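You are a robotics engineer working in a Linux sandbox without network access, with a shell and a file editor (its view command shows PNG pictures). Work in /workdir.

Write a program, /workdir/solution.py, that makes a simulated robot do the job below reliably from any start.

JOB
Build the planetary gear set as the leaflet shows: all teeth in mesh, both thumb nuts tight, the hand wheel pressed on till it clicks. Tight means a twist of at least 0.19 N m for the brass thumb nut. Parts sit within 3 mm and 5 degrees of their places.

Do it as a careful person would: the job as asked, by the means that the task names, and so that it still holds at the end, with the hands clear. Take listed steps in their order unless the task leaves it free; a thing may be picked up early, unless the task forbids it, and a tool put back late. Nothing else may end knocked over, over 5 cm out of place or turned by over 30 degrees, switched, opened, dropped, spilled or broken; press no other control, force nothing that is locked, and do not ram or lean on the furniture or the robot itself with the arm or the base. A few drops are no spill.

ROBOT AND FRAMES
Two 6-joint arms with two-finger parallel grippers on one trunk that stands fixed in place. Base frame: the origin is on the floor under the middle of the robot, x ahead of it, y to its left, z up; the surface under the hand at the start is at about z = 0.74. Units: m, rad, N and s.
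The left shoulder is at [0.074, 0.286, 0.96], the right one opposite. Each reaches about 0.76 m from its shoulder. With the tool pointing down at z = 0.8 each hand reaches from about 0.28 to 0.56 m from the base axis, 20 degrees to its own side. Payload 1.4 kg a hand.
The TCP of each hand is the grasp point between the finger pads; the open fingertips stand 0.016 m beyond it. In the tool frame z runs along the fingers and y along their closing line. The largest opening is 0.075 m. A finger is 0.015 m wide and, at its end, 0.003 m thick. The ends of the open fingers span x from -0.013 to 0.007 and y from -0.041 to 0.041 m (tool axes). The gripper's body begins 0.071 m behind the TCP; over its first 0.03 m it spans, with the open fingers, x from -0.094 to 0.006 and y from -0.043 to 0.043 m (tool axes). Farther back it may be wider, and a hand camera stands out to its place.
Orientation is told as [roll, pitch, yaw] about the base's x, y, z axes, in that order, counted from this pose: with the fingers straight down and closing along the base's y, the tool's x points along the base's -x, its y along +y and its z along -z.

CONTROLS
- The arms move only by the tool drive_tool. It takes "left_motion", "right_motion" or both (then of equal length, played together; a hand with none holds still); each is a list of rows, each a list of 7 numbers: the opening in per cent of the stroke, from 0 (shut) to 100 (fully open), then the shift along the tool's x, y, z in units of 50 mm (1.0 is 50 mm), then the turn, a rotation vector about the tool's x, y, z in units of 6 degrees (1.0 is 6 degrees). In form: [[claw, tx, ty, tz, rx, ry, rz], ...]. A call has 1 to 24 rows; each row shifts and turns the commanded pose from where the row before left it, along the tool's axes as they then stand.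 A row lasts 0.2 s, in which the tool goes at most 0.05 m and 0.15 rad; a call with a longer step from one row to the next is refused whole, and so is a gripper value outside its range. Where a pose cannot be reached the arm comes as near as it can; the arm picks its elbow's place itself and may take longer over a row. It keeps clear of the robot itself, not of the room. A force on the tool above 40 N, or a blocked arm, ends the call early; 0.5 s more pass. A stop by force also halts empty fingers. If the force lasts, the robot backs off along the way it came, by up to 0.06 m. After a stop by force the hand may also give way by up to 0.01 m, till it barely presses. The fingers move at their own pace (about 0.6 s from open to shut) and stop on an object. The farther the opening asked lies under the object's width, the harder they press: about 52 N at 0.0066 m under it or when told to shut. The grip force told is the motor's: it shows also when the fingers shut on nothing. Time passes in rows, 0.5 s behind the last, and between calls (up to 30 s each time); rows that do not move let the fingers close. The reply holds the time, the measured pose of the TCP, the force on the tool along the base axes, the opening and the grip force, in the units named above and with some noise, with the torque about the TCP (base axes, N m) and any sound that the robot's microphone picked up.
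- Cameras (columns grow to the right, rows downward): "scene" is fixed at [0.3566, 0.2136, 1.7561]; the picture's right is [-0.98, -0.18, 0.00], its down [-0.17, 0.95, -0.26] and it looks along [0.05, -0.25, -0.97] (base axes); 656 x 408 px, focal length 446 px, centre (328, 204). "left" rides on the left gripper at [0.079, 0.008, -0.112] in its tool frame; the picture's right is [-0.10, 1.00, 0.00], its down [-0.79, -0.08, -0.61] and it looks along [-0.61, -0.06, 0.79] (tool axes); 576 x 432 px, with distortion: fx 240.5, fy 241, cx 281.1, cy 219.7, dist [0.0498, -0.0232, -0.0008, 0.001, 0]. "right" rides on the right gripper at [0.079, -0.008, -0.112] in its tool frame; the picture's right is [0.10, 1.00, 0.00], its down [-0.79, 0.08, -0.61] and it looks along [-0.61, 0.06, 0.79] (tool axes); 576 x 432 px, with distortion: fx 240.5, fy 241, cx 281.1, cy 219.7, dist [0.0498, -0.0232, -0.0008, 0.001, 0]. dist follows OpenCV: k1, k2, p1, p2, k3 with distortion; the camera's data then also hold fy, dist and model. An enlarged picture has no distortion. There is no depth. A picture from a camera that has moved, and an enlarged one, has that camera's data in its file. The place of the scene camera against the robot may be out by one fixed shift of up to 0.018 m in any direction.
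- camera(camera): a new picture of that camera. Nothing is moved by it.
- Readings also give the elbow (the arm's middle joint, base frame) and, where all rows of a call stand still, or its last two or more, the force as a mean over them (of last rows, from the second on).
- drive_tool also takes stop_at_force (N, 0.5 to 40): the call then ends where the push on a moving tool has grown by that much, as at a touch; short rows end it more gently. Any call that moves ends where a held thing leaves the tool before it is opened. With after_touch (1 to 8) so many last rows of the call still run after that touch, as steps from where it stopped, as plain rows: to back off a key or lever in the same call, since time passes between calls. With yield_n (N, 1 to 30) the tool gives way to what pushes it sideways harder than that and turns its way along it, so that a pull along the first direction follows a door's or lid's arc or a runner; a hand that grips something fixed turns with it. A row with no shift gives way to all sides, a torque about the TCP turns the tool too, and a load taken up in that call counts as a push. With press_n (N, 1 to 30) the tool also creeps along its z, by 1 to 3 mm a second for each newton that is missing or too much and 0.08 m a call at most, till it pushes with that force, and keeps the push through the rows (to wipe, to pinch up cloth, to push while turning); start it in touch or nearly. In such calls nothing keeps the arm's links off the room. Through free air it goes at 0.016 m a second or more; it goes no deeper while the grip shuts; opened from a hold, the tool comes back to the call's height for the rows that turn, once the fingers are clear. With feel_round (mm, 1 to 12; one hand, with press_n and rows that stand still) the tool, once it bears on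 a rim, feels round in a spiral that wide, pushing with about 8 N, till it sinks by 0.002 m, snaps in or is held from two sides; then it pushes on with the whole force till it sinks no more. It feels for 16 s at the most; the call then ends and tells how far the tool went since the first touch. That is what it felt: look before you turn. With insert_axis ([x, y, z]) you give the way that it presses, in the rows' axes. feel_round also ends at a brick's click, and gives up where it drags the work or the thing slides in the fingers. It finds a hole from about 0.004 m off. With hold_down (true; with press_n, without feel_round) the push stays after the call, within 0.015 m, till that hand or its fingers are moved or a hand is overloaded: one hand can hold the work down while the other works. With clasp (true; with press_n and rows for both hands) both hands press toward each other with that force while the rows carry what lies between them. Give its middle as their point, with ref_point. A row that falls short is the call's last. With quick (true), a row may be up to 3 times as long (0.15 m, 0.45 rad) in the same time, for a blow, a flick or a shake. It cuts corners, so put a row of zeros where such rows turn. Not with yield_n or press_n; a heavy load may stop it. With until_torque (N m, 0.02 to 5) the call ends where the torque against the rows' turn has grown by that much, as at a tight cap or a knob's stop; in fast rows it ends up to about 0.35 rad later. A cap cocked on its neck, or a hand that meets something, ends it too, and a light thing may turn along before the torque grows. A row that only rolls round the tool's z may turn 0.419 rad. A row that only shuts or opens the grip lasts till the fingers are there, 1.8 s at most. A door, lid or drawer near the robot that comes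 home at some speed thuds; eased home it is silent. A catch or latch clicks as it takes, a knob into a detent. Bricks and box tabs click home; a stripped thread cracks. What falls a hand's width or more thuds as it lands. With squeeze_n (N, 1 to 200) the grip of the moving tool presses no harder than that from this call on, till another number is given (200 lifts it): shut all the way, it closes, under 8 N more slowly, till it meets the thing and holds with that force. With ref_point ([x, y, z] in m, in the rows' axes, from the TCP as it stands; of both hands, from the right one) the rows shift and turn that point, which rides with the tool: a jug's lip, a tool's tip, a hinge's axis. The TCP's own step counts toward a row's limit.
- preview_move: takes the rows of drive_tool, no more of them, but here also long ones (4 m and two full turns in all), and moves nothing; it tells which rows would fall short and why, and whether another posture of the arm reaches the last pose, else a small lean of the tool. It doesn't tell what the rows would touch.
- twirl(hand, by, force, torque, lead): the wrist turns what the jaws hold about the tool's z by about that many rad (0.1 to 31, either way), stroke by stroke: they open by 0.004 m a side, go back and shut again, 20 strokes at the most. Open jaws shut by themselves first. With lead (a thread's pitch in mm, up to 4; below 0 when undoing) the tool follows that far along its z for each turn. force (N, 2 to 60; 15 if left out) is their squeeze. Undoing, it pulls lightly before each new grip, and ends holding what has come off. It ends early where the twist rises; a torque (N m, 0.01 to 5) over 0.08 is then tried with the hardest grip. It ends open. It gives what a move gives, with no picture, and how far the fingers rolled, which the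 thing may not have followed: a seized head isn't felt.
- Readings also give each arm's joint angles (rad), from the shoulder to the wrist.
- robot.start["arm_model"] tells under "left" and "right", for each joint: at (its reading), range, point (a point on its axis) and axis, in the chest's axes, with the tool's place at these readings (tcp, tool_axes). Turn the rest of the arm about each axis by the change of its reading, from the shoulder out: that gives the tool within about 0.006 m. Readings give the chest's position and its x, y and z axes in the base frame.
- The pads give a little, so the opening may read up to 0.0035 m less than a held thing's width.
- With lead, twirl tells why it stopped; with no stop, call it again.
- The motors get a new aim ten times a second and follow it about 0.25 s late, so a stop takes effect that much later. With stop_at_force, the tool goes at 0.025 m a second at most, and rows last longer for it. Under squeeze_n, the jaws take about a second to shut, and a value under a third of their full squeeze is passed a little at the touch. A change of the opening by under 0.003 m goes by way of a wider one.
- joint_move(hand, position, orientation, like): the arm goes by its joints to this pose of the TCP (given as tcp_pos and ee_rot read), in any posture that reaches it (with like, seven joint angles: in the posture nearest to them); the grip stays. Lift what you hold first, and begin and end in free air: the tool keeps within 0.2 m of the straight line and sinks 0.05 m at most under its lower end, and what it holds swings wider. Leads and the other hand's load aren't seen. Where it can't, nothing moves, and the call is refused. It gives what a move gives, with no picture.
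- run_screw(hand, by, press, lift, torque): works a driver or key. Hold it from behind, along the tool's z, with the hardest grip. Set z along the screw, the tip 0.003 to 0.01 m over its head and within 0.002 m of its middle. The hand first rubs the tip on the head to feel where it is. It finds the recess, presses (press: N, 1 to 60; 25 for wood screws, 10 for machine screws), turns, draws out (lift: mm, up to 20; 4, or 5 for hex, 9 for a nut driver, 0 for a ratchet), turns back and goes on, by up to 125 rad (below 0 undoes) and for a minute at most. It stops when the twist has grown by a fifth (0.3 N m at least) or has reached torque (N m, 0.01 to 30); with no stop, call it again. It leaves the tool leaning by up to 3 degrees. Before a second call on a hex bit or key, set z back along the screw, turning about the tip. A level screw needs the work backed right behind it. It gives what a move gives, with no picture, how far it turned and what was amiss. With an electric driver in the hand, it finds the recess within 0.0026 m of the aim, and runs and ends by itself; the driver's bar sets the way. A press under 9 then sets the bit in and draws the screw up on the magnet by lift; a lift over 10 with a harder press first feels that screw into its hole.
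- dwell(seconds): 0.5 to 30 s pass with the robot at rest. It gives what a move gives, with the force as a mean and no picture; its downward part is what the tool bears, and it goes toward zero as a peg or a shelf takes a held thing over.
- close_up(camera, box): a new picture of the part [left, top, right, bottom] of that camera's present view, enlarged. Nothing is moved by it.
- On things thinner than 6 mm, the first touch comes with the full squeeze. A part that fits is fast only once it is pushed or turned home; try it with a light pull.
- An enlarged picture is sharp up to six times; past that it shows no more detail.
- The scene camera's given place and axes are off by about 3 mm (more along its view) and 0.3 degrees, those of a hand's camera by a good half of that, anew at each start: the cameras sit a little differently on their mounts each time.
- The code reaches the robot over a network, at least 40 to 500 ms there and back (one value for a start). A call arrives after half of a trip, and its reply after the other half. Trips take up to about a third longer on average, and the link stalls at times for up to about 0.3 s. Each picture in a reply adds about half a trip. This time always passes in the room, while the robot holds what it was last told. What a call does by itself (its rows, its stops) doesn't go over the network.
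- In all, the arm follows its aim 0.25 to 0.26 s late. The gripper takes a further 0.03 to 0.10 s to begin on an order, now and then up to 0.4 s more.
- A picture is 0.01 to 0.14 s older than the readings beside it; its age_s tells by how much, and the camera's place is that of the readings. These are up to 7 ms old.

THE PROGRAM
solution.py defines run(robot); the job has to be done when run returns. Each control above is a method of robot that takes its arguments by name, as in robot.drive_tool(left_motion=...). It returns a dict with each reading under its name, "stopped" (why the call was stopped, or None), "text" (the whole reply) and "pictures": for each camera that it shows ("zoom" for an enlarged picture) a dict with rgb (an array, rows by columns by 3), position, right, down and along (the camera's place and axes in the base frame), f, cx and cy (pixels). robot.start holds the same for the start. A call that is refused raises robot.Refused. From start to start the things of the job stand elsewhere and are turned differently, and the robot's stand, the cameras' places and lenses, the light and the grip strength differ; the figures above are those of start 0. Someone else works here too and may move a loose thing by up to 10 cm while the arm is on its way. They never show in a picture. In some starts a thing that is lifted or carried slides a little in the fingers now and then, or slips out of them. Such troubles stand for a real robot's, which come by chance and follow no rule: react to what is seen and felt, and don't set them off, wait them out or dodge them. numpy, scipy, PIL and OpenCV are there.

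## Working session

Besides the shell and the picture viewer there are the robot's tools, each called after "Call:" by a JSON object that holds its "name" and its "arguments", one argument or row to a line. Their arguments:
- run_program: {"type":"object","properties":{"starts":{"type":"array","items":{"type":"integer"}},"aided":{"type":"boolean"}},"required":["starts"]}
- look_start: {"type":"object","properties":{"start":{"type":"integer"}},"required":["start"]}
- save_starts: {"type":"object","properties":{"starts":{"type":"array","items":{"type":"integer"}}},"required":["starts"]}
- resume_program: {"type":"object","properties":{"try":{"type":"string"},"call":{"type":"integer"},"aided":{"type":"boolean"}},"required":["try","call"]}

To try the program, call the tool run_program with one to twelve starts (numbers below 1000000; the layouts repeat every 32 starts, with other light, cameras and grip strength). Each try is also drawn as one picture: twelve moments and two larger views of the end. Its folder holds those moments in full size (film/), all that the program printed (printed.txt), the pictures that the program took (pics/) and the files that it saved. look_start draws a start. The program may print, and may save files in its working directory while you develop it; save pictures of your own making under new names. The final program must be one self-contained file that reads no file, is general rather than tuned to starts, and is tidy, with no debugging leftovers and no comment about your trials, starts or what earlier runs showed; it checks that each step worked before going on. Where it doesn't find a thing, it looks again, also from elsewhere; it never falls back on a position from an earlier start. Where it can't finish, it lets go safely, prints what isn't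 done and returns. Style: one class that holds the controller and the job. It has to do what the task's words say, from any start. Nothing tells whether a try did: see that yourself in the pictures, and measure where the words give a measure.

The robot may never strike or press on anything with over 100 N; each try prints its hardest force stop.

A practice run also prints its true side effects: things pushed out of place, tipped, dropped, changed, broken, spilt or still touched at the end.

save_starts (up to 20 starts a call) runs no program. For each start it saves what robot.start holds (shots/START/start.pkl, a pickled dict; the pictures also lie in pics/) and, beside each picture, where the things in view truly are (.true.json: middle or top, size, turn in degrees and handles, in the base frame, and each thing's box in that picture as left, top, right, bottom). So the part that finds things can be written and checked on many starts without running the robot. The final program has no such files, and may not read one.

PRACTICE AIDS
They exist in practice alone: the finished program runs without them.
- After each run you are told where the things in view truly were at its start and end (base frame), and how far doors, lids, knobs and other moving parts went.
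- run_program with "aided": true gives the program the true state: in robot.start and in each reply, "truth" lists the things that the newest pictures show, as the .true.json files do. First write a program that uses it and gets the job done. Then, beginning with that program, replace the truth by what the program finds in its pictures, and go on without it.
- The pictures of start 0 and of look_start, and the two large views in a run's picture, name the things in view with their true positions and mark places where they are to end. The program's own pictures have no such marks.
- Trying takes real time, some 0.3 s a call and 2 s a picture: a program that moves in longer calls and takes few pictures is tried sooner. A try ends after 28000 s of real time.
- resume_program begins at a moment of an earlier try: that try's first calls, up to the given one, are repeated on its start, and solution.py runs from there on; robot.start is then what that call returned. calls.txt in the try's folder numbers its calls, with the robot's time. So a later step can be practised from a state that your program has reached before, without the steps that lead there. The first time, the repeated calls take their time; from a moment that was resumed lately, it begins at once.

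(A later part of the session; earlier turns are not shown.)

```bash
cd /workdir; sed -n 1,400p src/c_job.py
```

```text
# ---------------------------------------------------------------- the job

class GearSetBuilder:
    """Drives both arms and builds the gear set. A step that fails raises RuntimeError and is tried anew."""

    def __init__(self, robot):
        self.robot = robot
        self.state = dict(robot.start)
        self.arms = [self.new_arm("left", 1), self.new_arm("right", -1)]
        self.scene = Record(picture=robot.start["pictures"]["scene"], lift=0.0, cast=None)
        self.plate = None
        self.loose = []  # parts that lie about
        self.fitted = []  # parts on the plate, with their poses on it
        self.fallen = []  # where parts have fallen or gone awry
        self.doubted = []  # finds that did not stand a closer look
        self.trial = None  # kind, arm and tilt of the grip in use
        self.failed = []  # the grips with which a step has failed
        self.patches = {}  # for each kind, the map of where its colour shows
        self.room = None  # map of the distance to the edge of the usable table
        self.walls = np.zeros(MAP_SHAPE, np.uint8)  # map of what stands tall
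        self.margin = MARGIN  # for the next grip
        self.troubles = self.clicks = 0
        self.calibrated = self.upset = False

    def new_arm(self, name, side):
        picture, reading = self.robot.start["pictures"][name], self.reading(name)
        mount = inv(reading) @ camera_pose(picture)
        return Record(name=name, side=side, base=np.array([0.06, 0.3 * side, 0.96]), command=reading,
                      opening=self.state[name + "_gripper_width"], errors=np.zeros(len(ARM_ERRORS)),
                      picture=picture, mount=mount, body=body_points(mount), cast=None, load=None,
                      parked=False, adrift=False)

    # ------------------------------------------------------------ moving

    def call(self, tool, **arguments):
        reply = getattr(self.robot, tool)(**arguments)
        self.state.update(reply)
        heard = reply["text"].partition("heard:")[2]
        self.clicks += "snap" in heard or "click" in heard
        return reply

    def reading(self, name):
        roll, pitch, yaw = self.state[name + "_ee_rot"]
        return tool_pose(self.state[name + "_tcp_pos"], yaw, pitch, roll)

    def width(self, arm):
        return self.state[arm.name + "_gripper_width"]

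    def where(self, arm, reading=None):
        """Where the tool truly is."""
        reading = self.reading(arm.name) if reading is None else reading
        return true_pose(arm.base, arm.errors, inverse(arm.base, reading))

    def lead(self, arm):
        """How far the command lies ahead of the soft arm."""
        return arm.command[:3, 3] - self.reading(arm.name)[:3, 3]

    def drive(self, arm, path, lead=(0, 0, 0), pace=0.04, rest=0, push=0, **options):
        """Takes the tool through true poses, commanded ahead by lead or bearing down with push."""
        rows = []
        for T in path:
            goal = pose(lead) @ command_for(arm, T, push)
            R = arm.command[:3, :3]
            shift, turn = goal[:3, 3] - arm.command[:3, 3], rotvec(R.T @ goal[:3, :3])
            n = max(1, math.ceil(max(np.linalg.norm(shift) / pace, np.linalg.norm(turn) / 0.145)))
            rows += [np.r_[(R @ rot(*turn * i / n)).T @ shift / 0.05, turn / (6 * DEG)] / n for i in range(n)]
            arm.command = goal
        claw = float(np.clip(100 * arm.opening / STROKE, 0, 100))
        rows = [[claw, *map(float, row)] for row in rows + [np.zeros(6)] * rest]
        arm.parked = False
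        for i in range(0, len(rows), 24):
            reply = self.call("drive_tool", **{arm.name + "_motion": rows[i:i + 24]}, **options)
            if reply["stopped"]:
                break
            arm.adrift |= "out of reach" in reply["text"]
        if reply["stopped"]:
            arm.command, arm.adrift = self.reading(arm.name), True
            if "left the tool" in reply["stopped"]:
                self.lose_load(arm)
        return reply

    def note_fall(self, k, T):
        """Remembers where a part has gone astray, and how the table looked before."""
        others = [p.pose for p in self.loose if p.kind is k]
        self.fallen = [f for f in self.fallen if f.kind is not k or gap(f.pose, T) > 0.03]
        self.fallen.append(Record(kind=k, pose=T, others=others, before=self.patches[k.name], tries=0))

    def lose_load(self, arm):
        for part in self.held(arm):
            self.note_fall(part.kind, part.pose)
        arm.load = None
        raise RuntimeError(f"the {arm.name} hand has lost its hold")

    def resync(self, arm):
        """After a stop the robot's command is known only roughly; a move by the joints sets it anew."""
        state, name = self.state, arm.name
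        arm.command, arm.adrift = self.reading(name), False
        self.call("joint_move", hand=name, position=list(state[name + "_tcp_pos"]),
                  orientation=list(state[name + "_ee_rot"]), like=list(state[name + "_joint angles"]))

    def set_jaws(self, arm, opening, squeeze=FULL_SQUEEZE):
        arm.opening = opening
        self.drive(arm, [], rest=2, squeeze_n=squeeze)

    def lowest(self, arm, T):
        """The height of the lowest point of the hand and its load."""
        points = [finger_points(STROKE), arm.body] + ([corners(arm.load.kind.solids, arm.load.pose)] if arm.load else [])
        return apply(T, np.vstack(points))[:, 2].min()

    def aloft(self, arm, T, height=TRANSIT):
        """The pose raised clear of all parts and the stand, and drawn in as the reach and the leaflet need."""
        T = raised(T, max(0, height - self.lowest(arm, T)))
        hand = np.vstack([arm.body, finger_points(STROKE)])
        while radius(arm, T) > 0.4 and (joints_for(arm, T)[2] < 0.3 or lookup(self.walls, apply(T, hand)).any()):
            T = from_cylinder(arm, to_cylinder(arm, T) - [0, 0.004, 0, 0, 0, 0])
        P = apply(T, hand)
        return raised(T, max(0, (lookup(STAND, P - [0.008, 0, 0]) + 0.012 - P[:, 2]).max()))

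    def travel(self, arm, T, rest=2):
        """Goes up, round the shoulder and down to T, with the other arm out of the way."""
        if not any(other.parked for other in self.arms if other is not arm):
            self.park(*[other for other in self.arms if other is not arm])
        self.swing(arm, T, rest)

    def swing(self, arm, T, rest):
        start = self.where(arm, arm.command)
        a, b = to_cylinder(arm, start), to_cylinder(arm, T)
        length = math.hypot((b - a)[0] * max(a[1], b[1]), *(b - a)[1:3])
        n = 1 + int(max(length / 0.036, turn_between(start, T) / 0.13, abs(b - a)[3] / 0.13))
        path = [self.aloft(arm, from_cylinder(arm, a + (b - a) * t)) for t in np.linspace(0, 1, n + 1)]
        if arm.adrift:
            self.drive(arm, path[:1], rest=1)
            self.resync(arm)
        reply = self.drive(arm, path + [T], rest=rest)
        if reply["stopped"] or np.linalg.norm(self.where(arm)[:3, 3] - T[:3, 3]) > 0.025:
            raise RuntimeError(f"the {arm.name} arm fell short ({reply['stopped']})")

    def park(self, *arms):
        """Swings arms aside, and out of the scene camera's view if that looks in from their side."""
        for arm in arms:
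            if not arm.parked:
                bearing = 105 if self.scene.picture["position"][1] * arm.side > 0.4 else 75
                self.swing(arm, from_cylinder(arm, [arm.side * bearing * DEG, 0.3, 0.95, 0, 0, 0]), 0)
                arm.parked = True

    def settle(self, arm, T, slack=1):
        """Brings the tool exactly to T through free air, making up for the joints' friction."""
        for _ in range(3):
            here = self.where(arm)
            low = here[2, 3] - T[2, 3]
            if max(gap(here, T) / (0.6 * MM), abs(low) / (1.2 * MM), turn_between(here, T) / (0.8 * DEG)) < slack:
                return
            sideways = low > -1.2 * MM and (low < 0 or min(low, gap(here, T)) > 3 * MM)
            self.drive(arm, [raised(T, low) if sideways else T], self.lead(arm), pace=0.008)

    def descend(self, arm, T, heights):
        """Comes down to these heights (mm) above T, correcting the way at each. Returns the lead that it takes."""
        lead = self.lead(arm) * [1, 1, 0] - MM * UP
        for height in heights:
            self.drive(arm, [raised(T, height * MM)], lead, pace=0.003)
            lead = self.lead(arm)
        return lead

    def come_down(self, arm, T):
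        """Takes the open fingers from their hover to T: first sideways, then straight down."""
        self.settle(arm, raised(T, HOVER), slack=4)
        self.descend(arm, T, (12, 4))
        self.settle(arm, T, slack=1.5)

    def relax(self, arm):
        """Takes back the command to where the tool is, so that it will not spring when it lets go."""
        self.drive(arm, [self.where(arm)], pace=0.01)

    # ------------------------------------------------------------ looking

    def close_up(self, name, picture, T, points, margin):
        """An enlarged picture of the points, from a camera that stands at T."""
        X = apply(inv(T), points)
        depth = np.maximum(X[:, 2:], 0.03)
        u = X[:, :2] / depth
        u = u * (1 + picture.get("dist", [0])[0] * np.minimum((u * u).sum(1, keepdims=True), 0.6))
        size = np.array(picture["rgb"].shape[1::-1])
        low, high = (np.clip((u + side * margin / depth) * picture["f"] + [picture["cx"], picture["cy"]], 0, size)
                     for side in (-1, 1))
        low, high = low.min(0), high.max(0)
        extent = size * np.clip(((high - low) / size).max(), 1 / 6, 1)
        corner = np.clip((low + high - extent) / 2, 0, size - extent)
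        box = [int(v) for v in (*corner, *(corner + extent))]
        return self.call("close_up", camera=name, box=box)["pictures"]["zoom"]

    def scene_view(self, points, margin=0.0):
        scene = self.scene
        T = raised(camera_pose(scene.picture), scene.lift)
        picture = self.close_up("scene", scene.picture, T, points, margin)
        return make_view(picture, raised(camera_pose(picture), scene.lift), 0 if scene.cast is None else scene.cast)

    def hand_view(self, arm, points, margin):
        """A calibrated view of the points from the arm's camera."""
        mount = arm.mount @ twist(arm.errors[15:])
        picture = self.close_up(arm.name, arm.picture, self.where(arm) @ mount, points, margin)
        reading = camera_pose(picture) @ inv(arm.mount)
        tool = self.where(arm, reading)
        view = make_view(picture, tool @ mount, 0 if arm.cast is None else arm.cast)
        view.q, view.tool = inverse(arm.base, reading), tool
        for side in (1, -1):
            sections = [[(x, side * (self.width(arm) / MM / 2 + y), z) for x in (x0 - 2, x1 + 1.5) for y in (-1.2, thick + 2)]
                        for z, x0, x1, thick in FINGER + [1.5, 0, 0, 0]]
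            for pair in zip(sections, sections[1:]):
                uv = np.clip(pixel(view, apply(tool, np.vstack(pair) * MM)), -2e4, 2e4)
                cv2.fillConvexPoly(view.clear, cv2.convexHull(np.int32(uv)), 0)
        return view

    def on_plate(self, plate=None):
        """The fitted parts in the base frame."""
        plate = self.plate if plate is None else plate
        return [Record(kind=p.kind, pose=plate.pose @ p.pose) for p in self.fitted]

    def things(self, without=None):
        return [t for t in [self.plate, *self.loose, *self.on_plate()]
                if not (without and t.kind is without.kind and gap(t.pose, without.pose) < 0.012)]

    def held(self, arm):
        return [Record(kind=arm.load.kind, pose=self.where(arm) @ arm.load.pose)] if arm.load else []

    def see_plate(self, arm):
        """Measures the plate with the hand's camera, and returns it as seen from this posture."""
        expected = Record(kind=plate_with(self.fitted), pose=self.plate.pose)
        for reach in (20, 50):
            view = self.hand_view(arm, corners(PLATE.solids, self.plate.pose), reach * MM / 2)
            seen = find(view, expected, (0.4 * reach, 0.4 * reach, 2, 0.3, 0.3, 4), reach * MM, self.loose + self.held(arm))
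            if seen.share > 0.56 and seen.count > 80:
                self.plate.pose = level(seen.pose, TABLE)
                return seen
        raise RuntimeError("the plate is not where it was")

    def see_part(self, arm, part, reach):
        """Measures a part that is known to stand or to lie, and notes its pose as seen from this posture."""
        k, others, askew = part.kind, self.things(part), lean(part.pose) > DEG
        view = self.hand_view(arm, corners(k.solids, part.pose), reach)
        seen = find(view, part, (8, 8, 3, 3, 3, 3) if askew else (15, 15, 1, 0.4, 0.4, 5), reach, others)
        if not askew and (seen.share < 0.62 or (k is NUT and seen.pose[2, 3] < TABLE - 2.5 * MM)):
            other = find_fallen(view, part, reach, others, part.pose)
            if other.share > 0.62 and lean(other.pose) > 8 * DEG:
                self.note_fall(k, other.pose)
                raise RuntimeError(f"the {k.name} has fallen over")
        if seen.share < 0.5 or seen.count < 40:
            raise RuntimeError(f"the {k.name} is not where it was")
        part.pose = seen.pose @ spin(-heading(inv(part.pose) @ seen.pose)) if askew else level(seen.pose)

    def see_load(self, arm, needed=True):
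        """Measures how the part sits in the fingers."""
        k = arm.load.kind
        if abs(self.width(arm) - arm.load.width) > 3 * MM:
            self.lose_load(arm)
        expected, = self.held(arm)
        view = self.hand_view(arm, corners(k.solids, expected.pose), 0.008)
        seen = find(view, expected, (2, 2, 0.5, 1.5, 1.5, 4), 0.008)
        held = inv(view.tool) @ seen.pose
        sideways = (held @ inv(arm.load.pose))[1, 3]
        if seen.share > 0.45 and seen.count >= 18 and abs(sideways) < 3.5 * MM:
            arm.load.pose = held
        elif needed:
            raise RuntimeError(f"the {k.name} cannot be made out in the fingers")

    # ------------------------------------------------------------ taking stock

    def missing(self, k):
        loads = [arm.load for arm in self.arms if arm.load]
        return len(k.seats) - sum(p.kind is k for p in self.fitted + self.loose + loads)

    def survey(self):
        """Finds the plate, the loose parts and the free table with the scene camera."""
        self.park(*self.arms)
        if self.scene.cast is None:
            self.scene.cast = colour_cast(self.scene_view([[0.3, -0.3, TABLE], [0.65, 0.45, TABLE]], 0.2))
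        views = [self.scene_view([[x, y + dy, TABLE] for x in (0.17, 0.78) for dy in (0, 0.39)])
                 for y in (-0.55, -0.19, 0.17)]
        mat = cv2.morphologyEx(overhead(views, "mat", TABLE), cv2.MORPH_OPEN, disc(0.003))
        self.note_plate(spot(views, PLATE, mat))
        self.note_parts(views, mat)
        self.patches = {k.name: overhead(views, k.colour, TABLE + 0.015) for k in LEAFLET_ORDER}
        _, labels, boxes, _ = cv2.connectedComponentsWithStats(mat)
        patches = np.isin(labels, 1 + np.flatnonzero(boxes[1:, 4] > 0.2 * boxes[1:, 4].max()))
        table = cv2.fillConvexPoly(np.zeros_like(mat), cv2.convexHull(cv2.findNonZero(np.uint8(patches))), 1)
        free = table & (cv2.morphologyEx(mat, cv2.MORPH_CLOSE, disc(0.006)) | (distances(footprints(self.things())) < 0.035))
        self.room = distances(free == 0)
        self.walls = cv2.morphologyEx(table - free, cv2.MORPH_OPEN, disc(0.02)) * (MAP_POINTS[..., 0] > 0.5)

    def doubt(self, thing):
        return 0.25 * sum(d.kind is thing.kind and gap(d.pose, thing.pose) < 0.015 for d in self.doubted)

    def note_plate(self, finds):
        """Takes the likeliest find for the plate, unless that lies where it was measured."""
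        known = self.plate
        finds = [f for f in finds if min(radius(arm, f.pose) for arm in self.arms) < 0.66
                 and (known is None or gap(f.pose, known.pose) < 0.18)]
        if finds:
            best = max(finds, key=lambda f: f.score - self.doubt(f))
            self.plate = known or best
            turn = wrap(heading(best.pose) - heading(self.plate.pose), math.pi)
            if gap(best.pose, self.plate.pose) > 0.014 or abs(turn) > 6 * DEG:
                self.plate.pose = spin(heading(self.plate.pose) + turn, best.pose[:3, 3])
        elif known is None:
            raise RuntimeError("the plate is not in view")

    def note_parts(self, views, mat):
        """Weighs new finds against the known loose parts, and keeps as many of each kind as are missing."""
        plate, eye = footprints([self.plate]), views[0].pose[:3, 3]
        options = [(p.score - 0.03, p, []) for p in self.loose]
        self.loose = []
        for f in [f for k in LEAFLET_ORDER if self.missing(k) > 0 for f in spot(views, k, mat | plate)]:
            f.score -= 0.25 * lookup(plate, f.pose[:3, 3]) + self.doubt(f)
            options.append((f.score, f, self.on_plate()))
        for score, f, rivals in sorted(options, key=lambda o: -o[0]):
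            P = f.pose[:3, 3] + 5 * MM * UP
            taken = any(inside(t.kind.outline, apply(inv(level(t.pose, f.pose[2, 3])), P), 0.008)
                        or blocked(t.kind.solids, apply(inv(t.pose), [P]), apply(inv(t.pose), eye), 0.003)
                        for t in self.loose + rivals)
            if score > 0.2 and self.missing(f.kind) > 0 and not taken and min(radius(a, f.pose) for a in self.arms) < 0.78:
                self.loose.append(f)

    def seek(self, k):
        """The loose parts of a kind, best first; sought with the hands' cameras if the scene camera is in doubt."""
        for arm, bearing in itertools.product(self.arms, (-35 * DEG, 10 * DEG)):
            if not any(p.kind is k and p.score > 0.5 for p in self.loose):
                self.set_jaws(arm, STROKE)
                self.travel(arm, from_cylinder(arm, [bearing * arm.side, 0.32, 0.97, 0, 0.1, 0]))
                views = [self.hand_view(arm, [self.where(arm)[:3, 3]], 1.0)]
                self.note_parts(views, overhead(views, "mat", TABLE))
        parts = [p for p in self.loose if p.kind is k]
        if not parts:
            raise RuntimeError(f"no {k.name} is to be found")
        return [p for p in parts if p.score > parts[0].score - 0.2]

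    def measure_plate(self):
        """The plate's exact pose in the scene camera's view."""
        view = self.scene_view(corners(PLATE.solids, self.plate.pose), 0.03)
        seen = find(view, self.plate, (15, 15, 12, 0.3, 0.3, 4), 0.025, self.loose)
        if seen.share < 0.35:
            self.doubted.append(self.plate)
            self.plate = None
            raise RuntimeError("the plate cannot be made out")
        return seen.pose

    # ------------------------------------------------------------ calibrating

    def calibrate(self):
        """Ties the scene camera and both arms to the plate, which must lie still meanwhile."""
        self.survey()
        for _ in range(2):
            before = self.measure_plate()
            self.scene.lift += TABLE - before[2, 3]
            self.plate.pose = level(before, TABLE)
        self.loose = []
        self.survey()
        self.plate.pose = level(before, TABLE)
        for arm in self.arms:
            self.calibrate_arm(arm)
        self.park(*self.arms)
        after = self.measure_plate()
        if gap(before, after) > 4 * MM or turn_between(before, after) > 2 * DEG:
            raise RuntimeError("the plate was moved")
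        self.calibrated = True

    def plate_in_camera(self, arm, errors, q):
        return inv(true_pose(arm.base, errors, q) @ arm.mount @ twist(errors[15:])) @ self.plate.pose

    @staticmethod
    def mismatch(A, B):
        D = inv(A) @ B
        return np.r_[D[:3, 3] / (0.6 * MM), rotvec(D) / (0.15 * DEG)]

    def lookouts(self, arm, count):
        """Postures that see the plate and together tell most about the arm's errors."""
        random = np.random.default_rng(0)
        outline = corners(PLATE.solids[:1], self.plate.pose)
        hand = np.vstack([finger_points(STROKE), arm.body])
        options = []
        for _ in range(6000):
            c = random.uniform([-1.1, 0.28, 0.83, -1.8, -0.8, -0.35], [0.4, 0.58, 0.98, 1.8, 0.25, 0.35])
            T = from_cylinder(arm, c * [arm.side, 1, 1, 1, 1, 1])
            X = apply(inv(T @ arm.mount), outline)
            u, P = X[:, :2] / np.maximum(X[:, 2:], 0.01), apply(T, hand)
            if (np.abs(u).max(0) < [0.95, 0.8]).all() and u[:, 1].mean() < -0.05 and X[:, 2].mean() < 0.42 \
                    and (P.min(0) > [0.2, -1, TRANSIT + 0.012]).all() and reaches(arm, T) \
                    and not lookup(self.walls, P + [0.03, 0, 0]).any():
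                q = joints_for(arm, T)
                usual = self.plate_in_camera(arm, arm.errors, q)
                J = np.array([self.mismatch(usual, self.plate_in_camera(arm, arm.errors + e, q))
                              for e in np.diag(ARM_ERRORS) / 100]) * 100
                options.append(Record(q=q, gain=J @ J.T, offset=np.linalg.norm(u.mean(0) - [0, -0.35])))
                if len(options) == 150:
                    break
        if len(options) < count:
            raise RuntimeError(f"the {arm.name} camera cannot get a view of the plate")
        chosen = [min(options, key=lambda o: o.offset + abs(o.q[5]) / 4)]
        while len(chosen) < count:
            known = np.eye(len(ARM_ERRORS)) + sum(o.gain for o in chosen)
            fresh = [o for o in options if not any(o is c for c in chosen)]
            chosen.append(max(fresh, key=lambda o: np.linalg.slogdet(known + o.gain)[1]))
```

```bash
cd /workdir; sed -n 400,760p src/c_job.py
```

```text
            chosen.append(max(fresh, key=lambda o: np.linalg.slogdet(known + o.gain)[1]))
        return [o.q for o in chosen[:1] + sorted(chosen[1:], key=lambda o: o.q[5])]

    def calibrate_arm(self, arm):
        sights = []

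        def residuals(errors):
            return np.concatenate([errors / ARM_ERRORS] + [
                self.mismatch(seen, self.plate_in_camera(arm, errors, q)) for q, seen in sights])

        arm.opening, arm.errors = STROKE, np.zeros(len(ARM_ERRORS))
        for q in self.lookouts(arm, 12):
            T = true_pose(arm.base, arm.errors, q)
            self.travel(arm, T, rest=3)
            if arm.cast is None:
                picture = self.call("camera", camera=arm.name)["pictures"][arm.name]
                arm.mount = inv(self.reading(arm.name)) @ camera_pose(picture)
                arm.cast = colour_cast(self.hand_view(arm, [T[:3, 3]], 1.0))
            reach = 0.07 if len(sights) < 4 else 0.03
            view = self.hand_view(arm, corners(PLATE.solids, self.plate.pose), reach * 0.6)
            seen = find(view, self.plate, (25, 25, 25, 3, 3, 4), reach)
            seen = fit(view, PLATE, seen.pose, (9, 9, 9, 3, 3, 3), coarse=())
            if seen.share > 0.55:
                sights.append((view.q, inv(view.pose) @ seen.pose))
                arm.errors = least_squares(residuals, arm.errors, x_scale=ARM_ERRORS, loss="soft_l1", f_scale=2).x
        if len(sights) < 7 or np.median(np.abs(residuals(arm.errors))) > 1.5:
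            arm.errors = np.zeros(len(ARM_ERRORS))
            raise RuntimeError(f"the {arm.name} arm could not be calibrated")

    # ------------------------------------------------------------ planning

    def obstacles(self, things, floor=TABLE - 0.01, margin=MARGIN):
        """Height maps of the things, the stand and the leaflet, widened by the margin and by an ample one."""
        image = np.float32(np.maximum.reduce([heights(things, floor), STAND, self.walls * (TABLE + 0.3)]))
        return Record(maps=[cv2.dilate(image, disc(r)) for r in (margin, 0.0075)], margin=margin)

    def effort(self, arm, T, top, widths, obstacles):
        """How awkward it is to come down from the height top to the tool pose T; infinite if impossible."""
        if radius(arm, T) > 0.72 or not reaches(arm, T) or not reaches(arm, raised(T, top - T[2, 3])):
            return math.inf
        P = apply(T, np.vstack([arm.body - [0, 0, -0.003]] + [finger_points(w) for w in widths]))
        narrow, ample = (bool((lookup(image, P) > P[:, 2] - MM).any()) for image in obstacles.maps)
        if narrow or P[:len(arm.body), 2].min() < TABLE + 0.008:
            return math.inf
        q = joints_for(arm, T)
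        stretch = 5 * max(0, 0.8 - q[2]) + 25 * max(0, 0.55 - q[2])
        return 3 * ample + stretch + 0.3 * abs(q[5]) + 4 * max(0, abs(q[5]) - 1.5) + 30 * abs(T[2, 1])

    def holds(self, k, places, obstacles, max_tilt=55, keys=None, turned=True):
        """For each way to grip a part, the easiest of these places or their turned likenesses."""
        if keys is None:
            keys = itertools.product(range(2), range(len(k.handles)), [t for t in TILTS if abs(t) <= max_tilt])
        places = [P @ turn for P in places for turn in (turns(k) if turned else [np.eye(4)])]
        found = {}
        for key in keys:
            arm, (handle, width), tilt = self.arms[key[0]], k.handles[key[1]], key[2]
            G = grasp(handle, tilt * DEG)
            opening = opening_for(width, obstacles.margin)
            widths = (0,) if k is HOOK else (opening,) if k is PLATE else (width, opening)
            top = TRANSIT + G[2, 3] if turned else TRANSIT
            dislike = max(tilt / 10, -tilt / 5) + 40 * abs(handle[0, 3]) + self.failed.count((k.name, key[0], tilt)) ** 2
            for P in places:
                cost = self.effort(arm, P @ G, top, widths, obstacles) + dislike
                if cost < found.get(key, (math.inf,))[0]:
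                    found[key] = cost, P
        return found

    def pair(self, k, sources, targets):
        """The easiest grip that serves both at a source and at a target, or None."""
        keys = [key for key in sources if key in targets]
        if not keys:
            return None
        key = min(keys, key=lambda key: sources[key][0] + targets[key][0])
        handle, width = k.handles[key[1]]
        return Record(key=key, arm=self.arms[key[0]], grasp=grasp(handle, key[2] * DEG), width=width, source=sources[key][1],
                      target=targets[key][1], cost=sources[key][0] + targets[key][0])

    def surroundings(self, part):
        """The obstacles to a grip on a part. The finger tips may just touch what it lies on."""
        return self.obstacles(self.things(part), corners(part.kind.solids, part.pose)[:, 2].min() - 2.5 * MM, self.margin)

    def sources(self, part, keys=None):
        return self.holds(part.kind, [part.pose], self.surroundings(part), keys=keys)

    def turning_grip(self, part, obstacles):
        """The grip on a lying part with which a tilt of the hand brings it nearest to upright."""
        k, angle = part.kind, lean(part.pose) / DEG
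        direction = math.atan2(part.pose[1, 2], part.pose[0, 2])
        ways = [(k.belt, 2 * k.radius, yaw) for yaw in range(0, 360, 10 if angle > 168 else 180) if k.belt]
        ways += [(k.height / 2, k.height, yaw) for yaw in (90, 270) if abs(angle - 90) < 12]
        best = Record(cost=math.inf)
        for i, (z, width, yaw), depth, tilt in itertools.product(range(2), ways, (5.5, 3.5, 2), TURNING_TILTS):
            arm = self.arms[i]
            T = grasp(spin(direction + yaw * DEG, apply(part.pose, z * UP) - depth * MM * UP), tilt * DEG)
            cost = self.effort(arm, T, TRANSIT + 0.02, (width, opening_for(width, obstacles.margin)), obstacles)
            if cost < best.cost:
                cost += min(outlook(k, inv(T) @ part.pose, end) + abs(end) / 40 for end in TURNING_TILTS)
                cost += abs(tilt) / 40 + (6 - depth) ** 2 / 4 + 2 * self.failed.count((k.name, i, tilt)) ** 2
                if cost < best.cost:
                    best = Record(cost=cost, key=(i, None, tilt), arm=arm, grasp=inv(part.pose) @ T, width=width)
        return best

    def blockers(self, part):
        """The loose parts that are in the way of the easiest grip on a part."""
        k = part.kind
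        free = self.holds(k, [part.pose], self.obstacles([self.plate, *self.on_plate()]))
        return [p for key in sorted(free, key=lambda key: free[key][0])[:1] for p in self.loose if p is not part
                and not self.holds(k, [free[key][1]], self.obstacles([p]), keys=[key], turned=False)]

    def open_seats(self, k):
        """The free places of a kind on the plate, turned so that the teeth will mesh."""
        sun = [heading(p.pose) for p in self.fitted if p.kind is SUN]
        phases = sun + [15 * DEG - heading(p.pose) for p in self.fitted if p.kind is PLANET]
        phase = np.angle(np.exp(12j * np.array(phases)).sum()) / 12
        angle = 15 * DEG - phase if k is PLANET else 5 * DEG - phase / 3 if k is RING else 0
        return [seat @ spin(angle) for seat in k.seats
                if not any(p.kind is k and gap(p.pose, seat) < 0.01 for p in self.fitted)]

    def seat_holds(self, k):
        """The best few ways to hold a part on its free seats."""
        seats = [self.plate.pose @ seat for seat in self.open_seats(k)]
        found = self.holds(k, seats, self.obstacles(self.things()), 30)
        least = min((cost for cost, _ in found.values()), default=0)
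        return {key: hold for key, hold in found.items() if hold[0] < least + 5}

    def free_spot(self, part, sources, keep_out=(), onward=None):
        """Holds at a free place that the part can be carried to, and from there to the onward holds."""
        k = part.kind
        others = self.things(part)
        obstacles = self.obstacles(others)
        space = np.minimum(distances(footprints(others + list(keep_out))), self.room + 0.005)
        spots = []
        for x, y, a in itertools.product(np.arange(0.2, 0.62, 0.02), np.arange(-0.54, 0.55, 0.02),
                                         [0] if k.outline.round else np.arange(0, 180, 22.5) * DEG):
            T = spin(a, [x, y, TABLE])
            if lookup(space, T[:3, 3]) > 0.018 and (room := clearance(space, k, T)) > 0.018:
                far = min(radius(arm, T) for arm in self.arms)
                spots.append((gap(T, self.plate.pose) + 0.3 * gap(T, part.pose) + 3 * max(0, far - 0.44)
                              - 3 * min(room, 0.045), T))
        options = []
        for rank, T in sorted(spots, key=lambda s: s[0]):
            if any(gap(T, o[2]) < 0.03 for o in options if k.outline.round):
                continue
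            there = self.holds(k, [T], obstacles, keys=sources)
            first = self.pair(k, sources, there)
            second = first if onward is None else first and self.pair(k, self.holds(k, [T], obstacles, keys=onward), onward)
            if first:
                options.append((20 * rank + first.cost + (second.cost if second else 100), there, T))
            if sum(o[0] < 100 for o in options) >= 5 or len(options) > 80:
                break
        if not options:
            raise RuntimeError(f"there is no free place that the {k.name} can be taken to")
        return min(options, key=lambda o: o[0])[1]

    # ------------------------------------------------------------ handling parts

    def pick(self, part, targets):
        """Grips and lifts a part in a way that suits one of the targets. Returns the plan."""
        k, plan = part.kind, None
        self.loose = [p for p in self.loose if p is not part]
        for _ in range(4):
            old, plan = plan, self.pair(k, self.sources(part, targets), targets)
            if plan is None:
                self.loose.append(Record(kind=k, pose=level(part.pose), score=1.05))
                raise RuntimeError(f"the {k.name} needs another grip")
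            arm, T = plan.arm, plan.source @ plan.grasp
            if old and old.arm is arm and gap(T, self.where(arm)) < 0.012 and turn_between(T, self.where(arm)) < 0.5:
                break
            self.approach(k, plan, T)
            try:
                self.see_part(arm, part, 0.025)
            except RuntimeError:
                self.doubted.append(part)
                self.trial = None
                raise
        part.pose = plan.source
        self.take(part, plan)
        return plan

    def approach(self, k, plan, T):
        """Takes the open hand to a look from above the tool pose T."""
        plan.arm.opening, self.trial = STROKE, (k.name, plan.key[0], plan.key[2])
        self.travel(plan.arm, self.aloft(plan.arm, T))

    def take(self, part, plan):
        """Grips the part that lies under the hand, and lifts it a little."""
        k, arm, T = part.kind, plan.arm, part.pose @ plan.grasp
        arm.opening, self.margin = opening_for(plan.width, self.margin), MARGIN
        self.drive(arm, [self.aloft(arm, T)], rest=2)
        self.drive(arm, [raised(T, HOVER)], pace=0.02, rest=1)
        self.see_part(arm, part, 0.006)
        self.come_down(arm, part.pose @ plan.grasp)
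        self.set_jaws(arm, 0)
        if abs(self.width(arm) - plan.width) > 4 * MM:
            raise RuntimeError(f"the fingers did not close on the {k.name}")
        arm.load = Record(kind=k, pose=inv(self.where(arm)) @ part.pose, width=self.width(arm))
        self.drive(arm, [raised(self.where(arm), 0.02)], pace=0.007, rest=1)
        self.see_load(arm, needed=False)

    def lower(self, arm, T, entry):
        """Lowers the tool gently to T; from entry above it on, the load is in touch. Returns whether it got there."""
        def height():
            return self.where(arm)[2, 3] - T[2, 3]

        lead = self.descend(arm, raised(T, entry), (6, 3.5, 1.5))
        load, step = arm.load, 4.5 * MM
        sway = min(0.17, 3.5 * MM / load.kind.radius)
        while (before := height()) > 1.2 * MM:
            aim = max(before - step, -2.5 * MM)
            self.drive(arm, [raised(T, aim)], lead, pace=0.0025)
            step = 0.011 if height() < entry - 3 * MM else 4.5 * MM
            for push, angles in ((2.5, [0]), (3.5, [sway, -sway, 0])):
                if height() > max(before - 2.5 * MM, 1.2 * MM):
                    here = raised(T, height() - MM) @ load.pose
                    self.drive(arm, [here @ spin(a) @ inv(load.pose) for a in angles], lead, pace=0.003, push=push)
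            if height() > before - 1.5 * MM:
                break
        return height() < 2.2 * MM

    def release(self, arm):
        self.relax(arm)
        self.set_jaws(arm, arm.load.width + 0.011)
        arm.load = None
        self.drive(arm, [self.aloft(arm, self.where(arm), TRANSIT - 0.008)], pace=0.012, rest=2)

    def put_down(self, arm, place):
        """Sets the load down on the table."""
        k, T = arm.load.kind, place @ inv(arm.load.pose)
        self.travel(arm, self.aloft(arm, T))
        self.see_load(arm, needed=False)
        if lean(place) > 4 * DEG:
            place = resting(k, T @ arm.load.pose)
        T = place @ inv(arm.load.pose)
        self.drive(arm, [raised(T, 0.014)], pace=0.02)
        self.descend(arm, T, (8, 3.5, -2.5))
        if lean(place) > 4 * DEG:
            self.note_fall(k, place)
        self.loose.append(Record(kind=k, pose=level(place @ pose(k.height / 2 * UP), TABLE), score=0.8))
        self.release(arm)

    def set_aside(self, part, keep_out=(), onward=None):
        plan = self.pick(part, self.free_spot(part, self.sources(part), keep_out, onward))
        self.put_down(plan.arm, plan.target)

    def unload(self, arm):
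        """Puts the load down at a free place, as near to upright as the hand can lean."""
        k, grip, widths = arm.load.kind, arm.load.pose, [opening_for(arm.load.width)]
        obstacles = self.obstacles(self.things())
        space = np.minimum(distances(footprints(self.things())), self.room)
        options = []
        for tilt in sorted(TURNING_TILTS, key=lambda tilt: outlook(k, grip, tilt) + abs(tilt) / 40)[:3]:
            height = -corners(k.solids, tool_pose([0, 0, 0], pitch=-tilt * DEG) @ grip)[:, 2].min() + TABLE
            for bearing, r, yaw in itertools.product(range(-72, 40, 6), np.arange(0.26, 0.65, 0.03), range(-90, 91, 45)):
                T = from_cylinder(arm, [bearing * arm.side * DEG, r, height, yaw * DEG, -tilt * DEG, 0])
                if lookup(space, T[:3, 3]) > 0.018 and (room := clearance(space, k, T @ grip)) > 0.018:
                    cost = self.effort(arm, T, TRANSIT + 0.02, widths, obstacles) + abs(tilt) / 40 + abs(yaw) / 90
                    options.append((cost + outlook(k, grip, tilt) - 120 * min(room, 0.06) + 8 * gap(T, self.where(arm)), tilt, T @ grip))
        options = sorted((o for o in options if math.isfinite(o[0])), key=lambda o: o[0])
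        if not options:
            raise RuntimeError(f"there is no free place that the {k.name} can be taken to")
        if outlook(k, grip, options[0][1]) > 15 and k.belt:
            options = [(cost + self.turning_grip(Record(kind=k, pose=place), obstacles).cost, tilt, place)
                       for cost, tilt, place in options[:20] + options[20:400:6]]
        self.put_down(arm, min(options, key=lambda o: o[0])[2])

    def retrieve(self, fallen):
        """Looks how a fallen part lies. Unless it stands on the table, it is taken there and turned toward upright."""
        k = fallen.kind
        fallen.tries += 1
        finds = [p for p in self.loose if p.kind is k and all(gap(p.pose, T) > 0.012 for T in fallen.others)]
        finds += newcomers(k, fallen.before, self.patches[k.name]) if k.belt else []
        finds.append(Record(kind=k, pose=level(fallen.pose, TABLE), score=0.5))
        part = max(finds, key=lambda p: p.score - 2 * gap(p.pose, fallen.pose) - self.doubt(p))
        self.loose = [p for p in self.loose if not any(p is f for f in finds)]
        free = self.holds(k, [part.pose], self.obstacles([]))
        plan = self.pair(k, free, free)
        if plan is None:
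            raise RuntimeError(f"the {k.name} has fallen out of reach")
        self.approach(k, plan, plan.source @ plan.grasp)
        view = self.hand_view(plan.arm, corners(k.solids, part.pose), 0.035)
        seen = find_fallen(view, part, 0.035, self.things(), fallen.pose)
        if seen.share < 0.64 - 0.04 * fallen.tries or seen.count < 40:
            self.doubted.append(part)
            raise RuntimeError(f"the {k.name} is not where it fell")
        fallen.pose = part.pose = seen.pose if lean(seen.pose) > 5 * DEG else level(seen.pose)
        if lean(part.pose) < DEG and part.pose[2, 3] < TABLE + 0.006:
            self.loose.append(Record(kind=k, pose=part.pose, score=1))
        elif lean(part.pose) < 30 * DEG and (sources := self.sources(part)):
            self.pick(part, sources)
        elif (plan := self.turning_grip(part, self.surroundings(part))).cost < math.inf:
            self.approach(k, plan, part.pose @ plan.grasp)
            self.see_part(plan.arm, part, 0.015)
            self.take(part, plan)
        elif near := [p for p in self.loose if gap(p.pose, part.pose) < p.kind.radius + 0.06 and self.sources(p)]:
            self.set_aside(min(near, key=lambda p: gap(p.pose, part.pose) - p.kind.radius))
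            return
        else:
            self.margin = 0
            raise RuntimeError(f"the {k.name} cannot be gripped as it has fallen")
        self.fallen = [f for f in self.fallen if f is not fallen]

    def align(self, arm, seat):
        """Brings the load close over its seat. Returns the tool's pose for the part set on it."""
        def aim(needed):
            self.see_load(arm, needed)
            return self.see_plate(arm).pose @ seat @ inv(arm.load.pose)

        self.travel(arm, self.aloft(arm, self.plate.pose @ seat @ inv(arm.load.pose)))
        T = aim(False)
        hover = arm.load.kind.entry + 0.011
        above = max(hover, self.where(arm, arm.command)[2, 3] - T[2, 3])
        self.drive(arm, [raised(T, above), raised(T, hover)], pace=0.012, rest=1)
        return aim(True)

    def insert(self, arm, seat):
        """Puts the load on its seat and leaves it gripped. Where it catches, it is lifted and tried a little aside."""
        k = arm.load.kind
        for look in range(3):
            T = self.align(arm, seat)
            angles = to_cylinder(arm, T)[0] + math.pi * (1 + look / 3 + np.arange(3) * 2 / 3)
            for shift in [(0, 0), *polar((1.2 + 0.6 * look) * MM, angles)]:
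                if self.lower(arm, pose([*shift, k.proud]) @ T, k.entry - k.proud):
                    return
                self.drive(arm, [raised(self.where(arm), 3 * MM), raised(T, k.entry + 0.012)], pace=0.005)
        self.failed.append(self.trial)
        raise RuntimeError(f"the {k.name} does not go on")

    def fit_part(self, k):
        """Takes one part of a kind to its place, or does what is needed first."""
        parts, targets = self.seek(k), self.seat_holds(k)
        if not targets:
            raise RuntimeError(f"the place of the {k.name} is out of reach")
        plans = [(plan.cost, i) for i, p in enumerate(parts) if (plan := self.pair(k, self.sources(p, targets), targets))]
        if not plans:
            self.fetch(parts, targets)
            return
        plate = self.plate.pose
        plan = self.pick(parts[min(plans)[1]], targets)
        seat = inv(plate) @ plan.target
        clicks = self.clicks
        self.insert(plan.arm, seat)
        if k is WHEEL:
            self.press_home(plan.arm, clicks)
        self.release(plan.arm)
        part = Record(kind=k, pose=raised(seat, k.proud * (k is NUT)), seat=seat, home=k is not NUT)
        self.fitted.append(part)
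        if not self.sits(plan.arm, part):
            self.fitted.pop()
            self.note_fall(k, self.plate.pose @ part.pose)
            raise RuntimeError(f"the {k.name} does not sit in its place")

    def fetch(self, parts, targets):
        """Brings one of the parts nearer to where a single grip will take it to a target."""
        k = parts[0].kind
        if movable := [p for p in parts if self.sources(p)]:
            self.set_aside(movable[0], onward=targets)
        elif blockers := [b for p in parts for b in self.blockers(p) if self.sources(b)]:
            self.set_aside(blockers[0])
        elif k is BRIDGE:
            self.hook_bridge(parts[0])
        elif self.margin:
```

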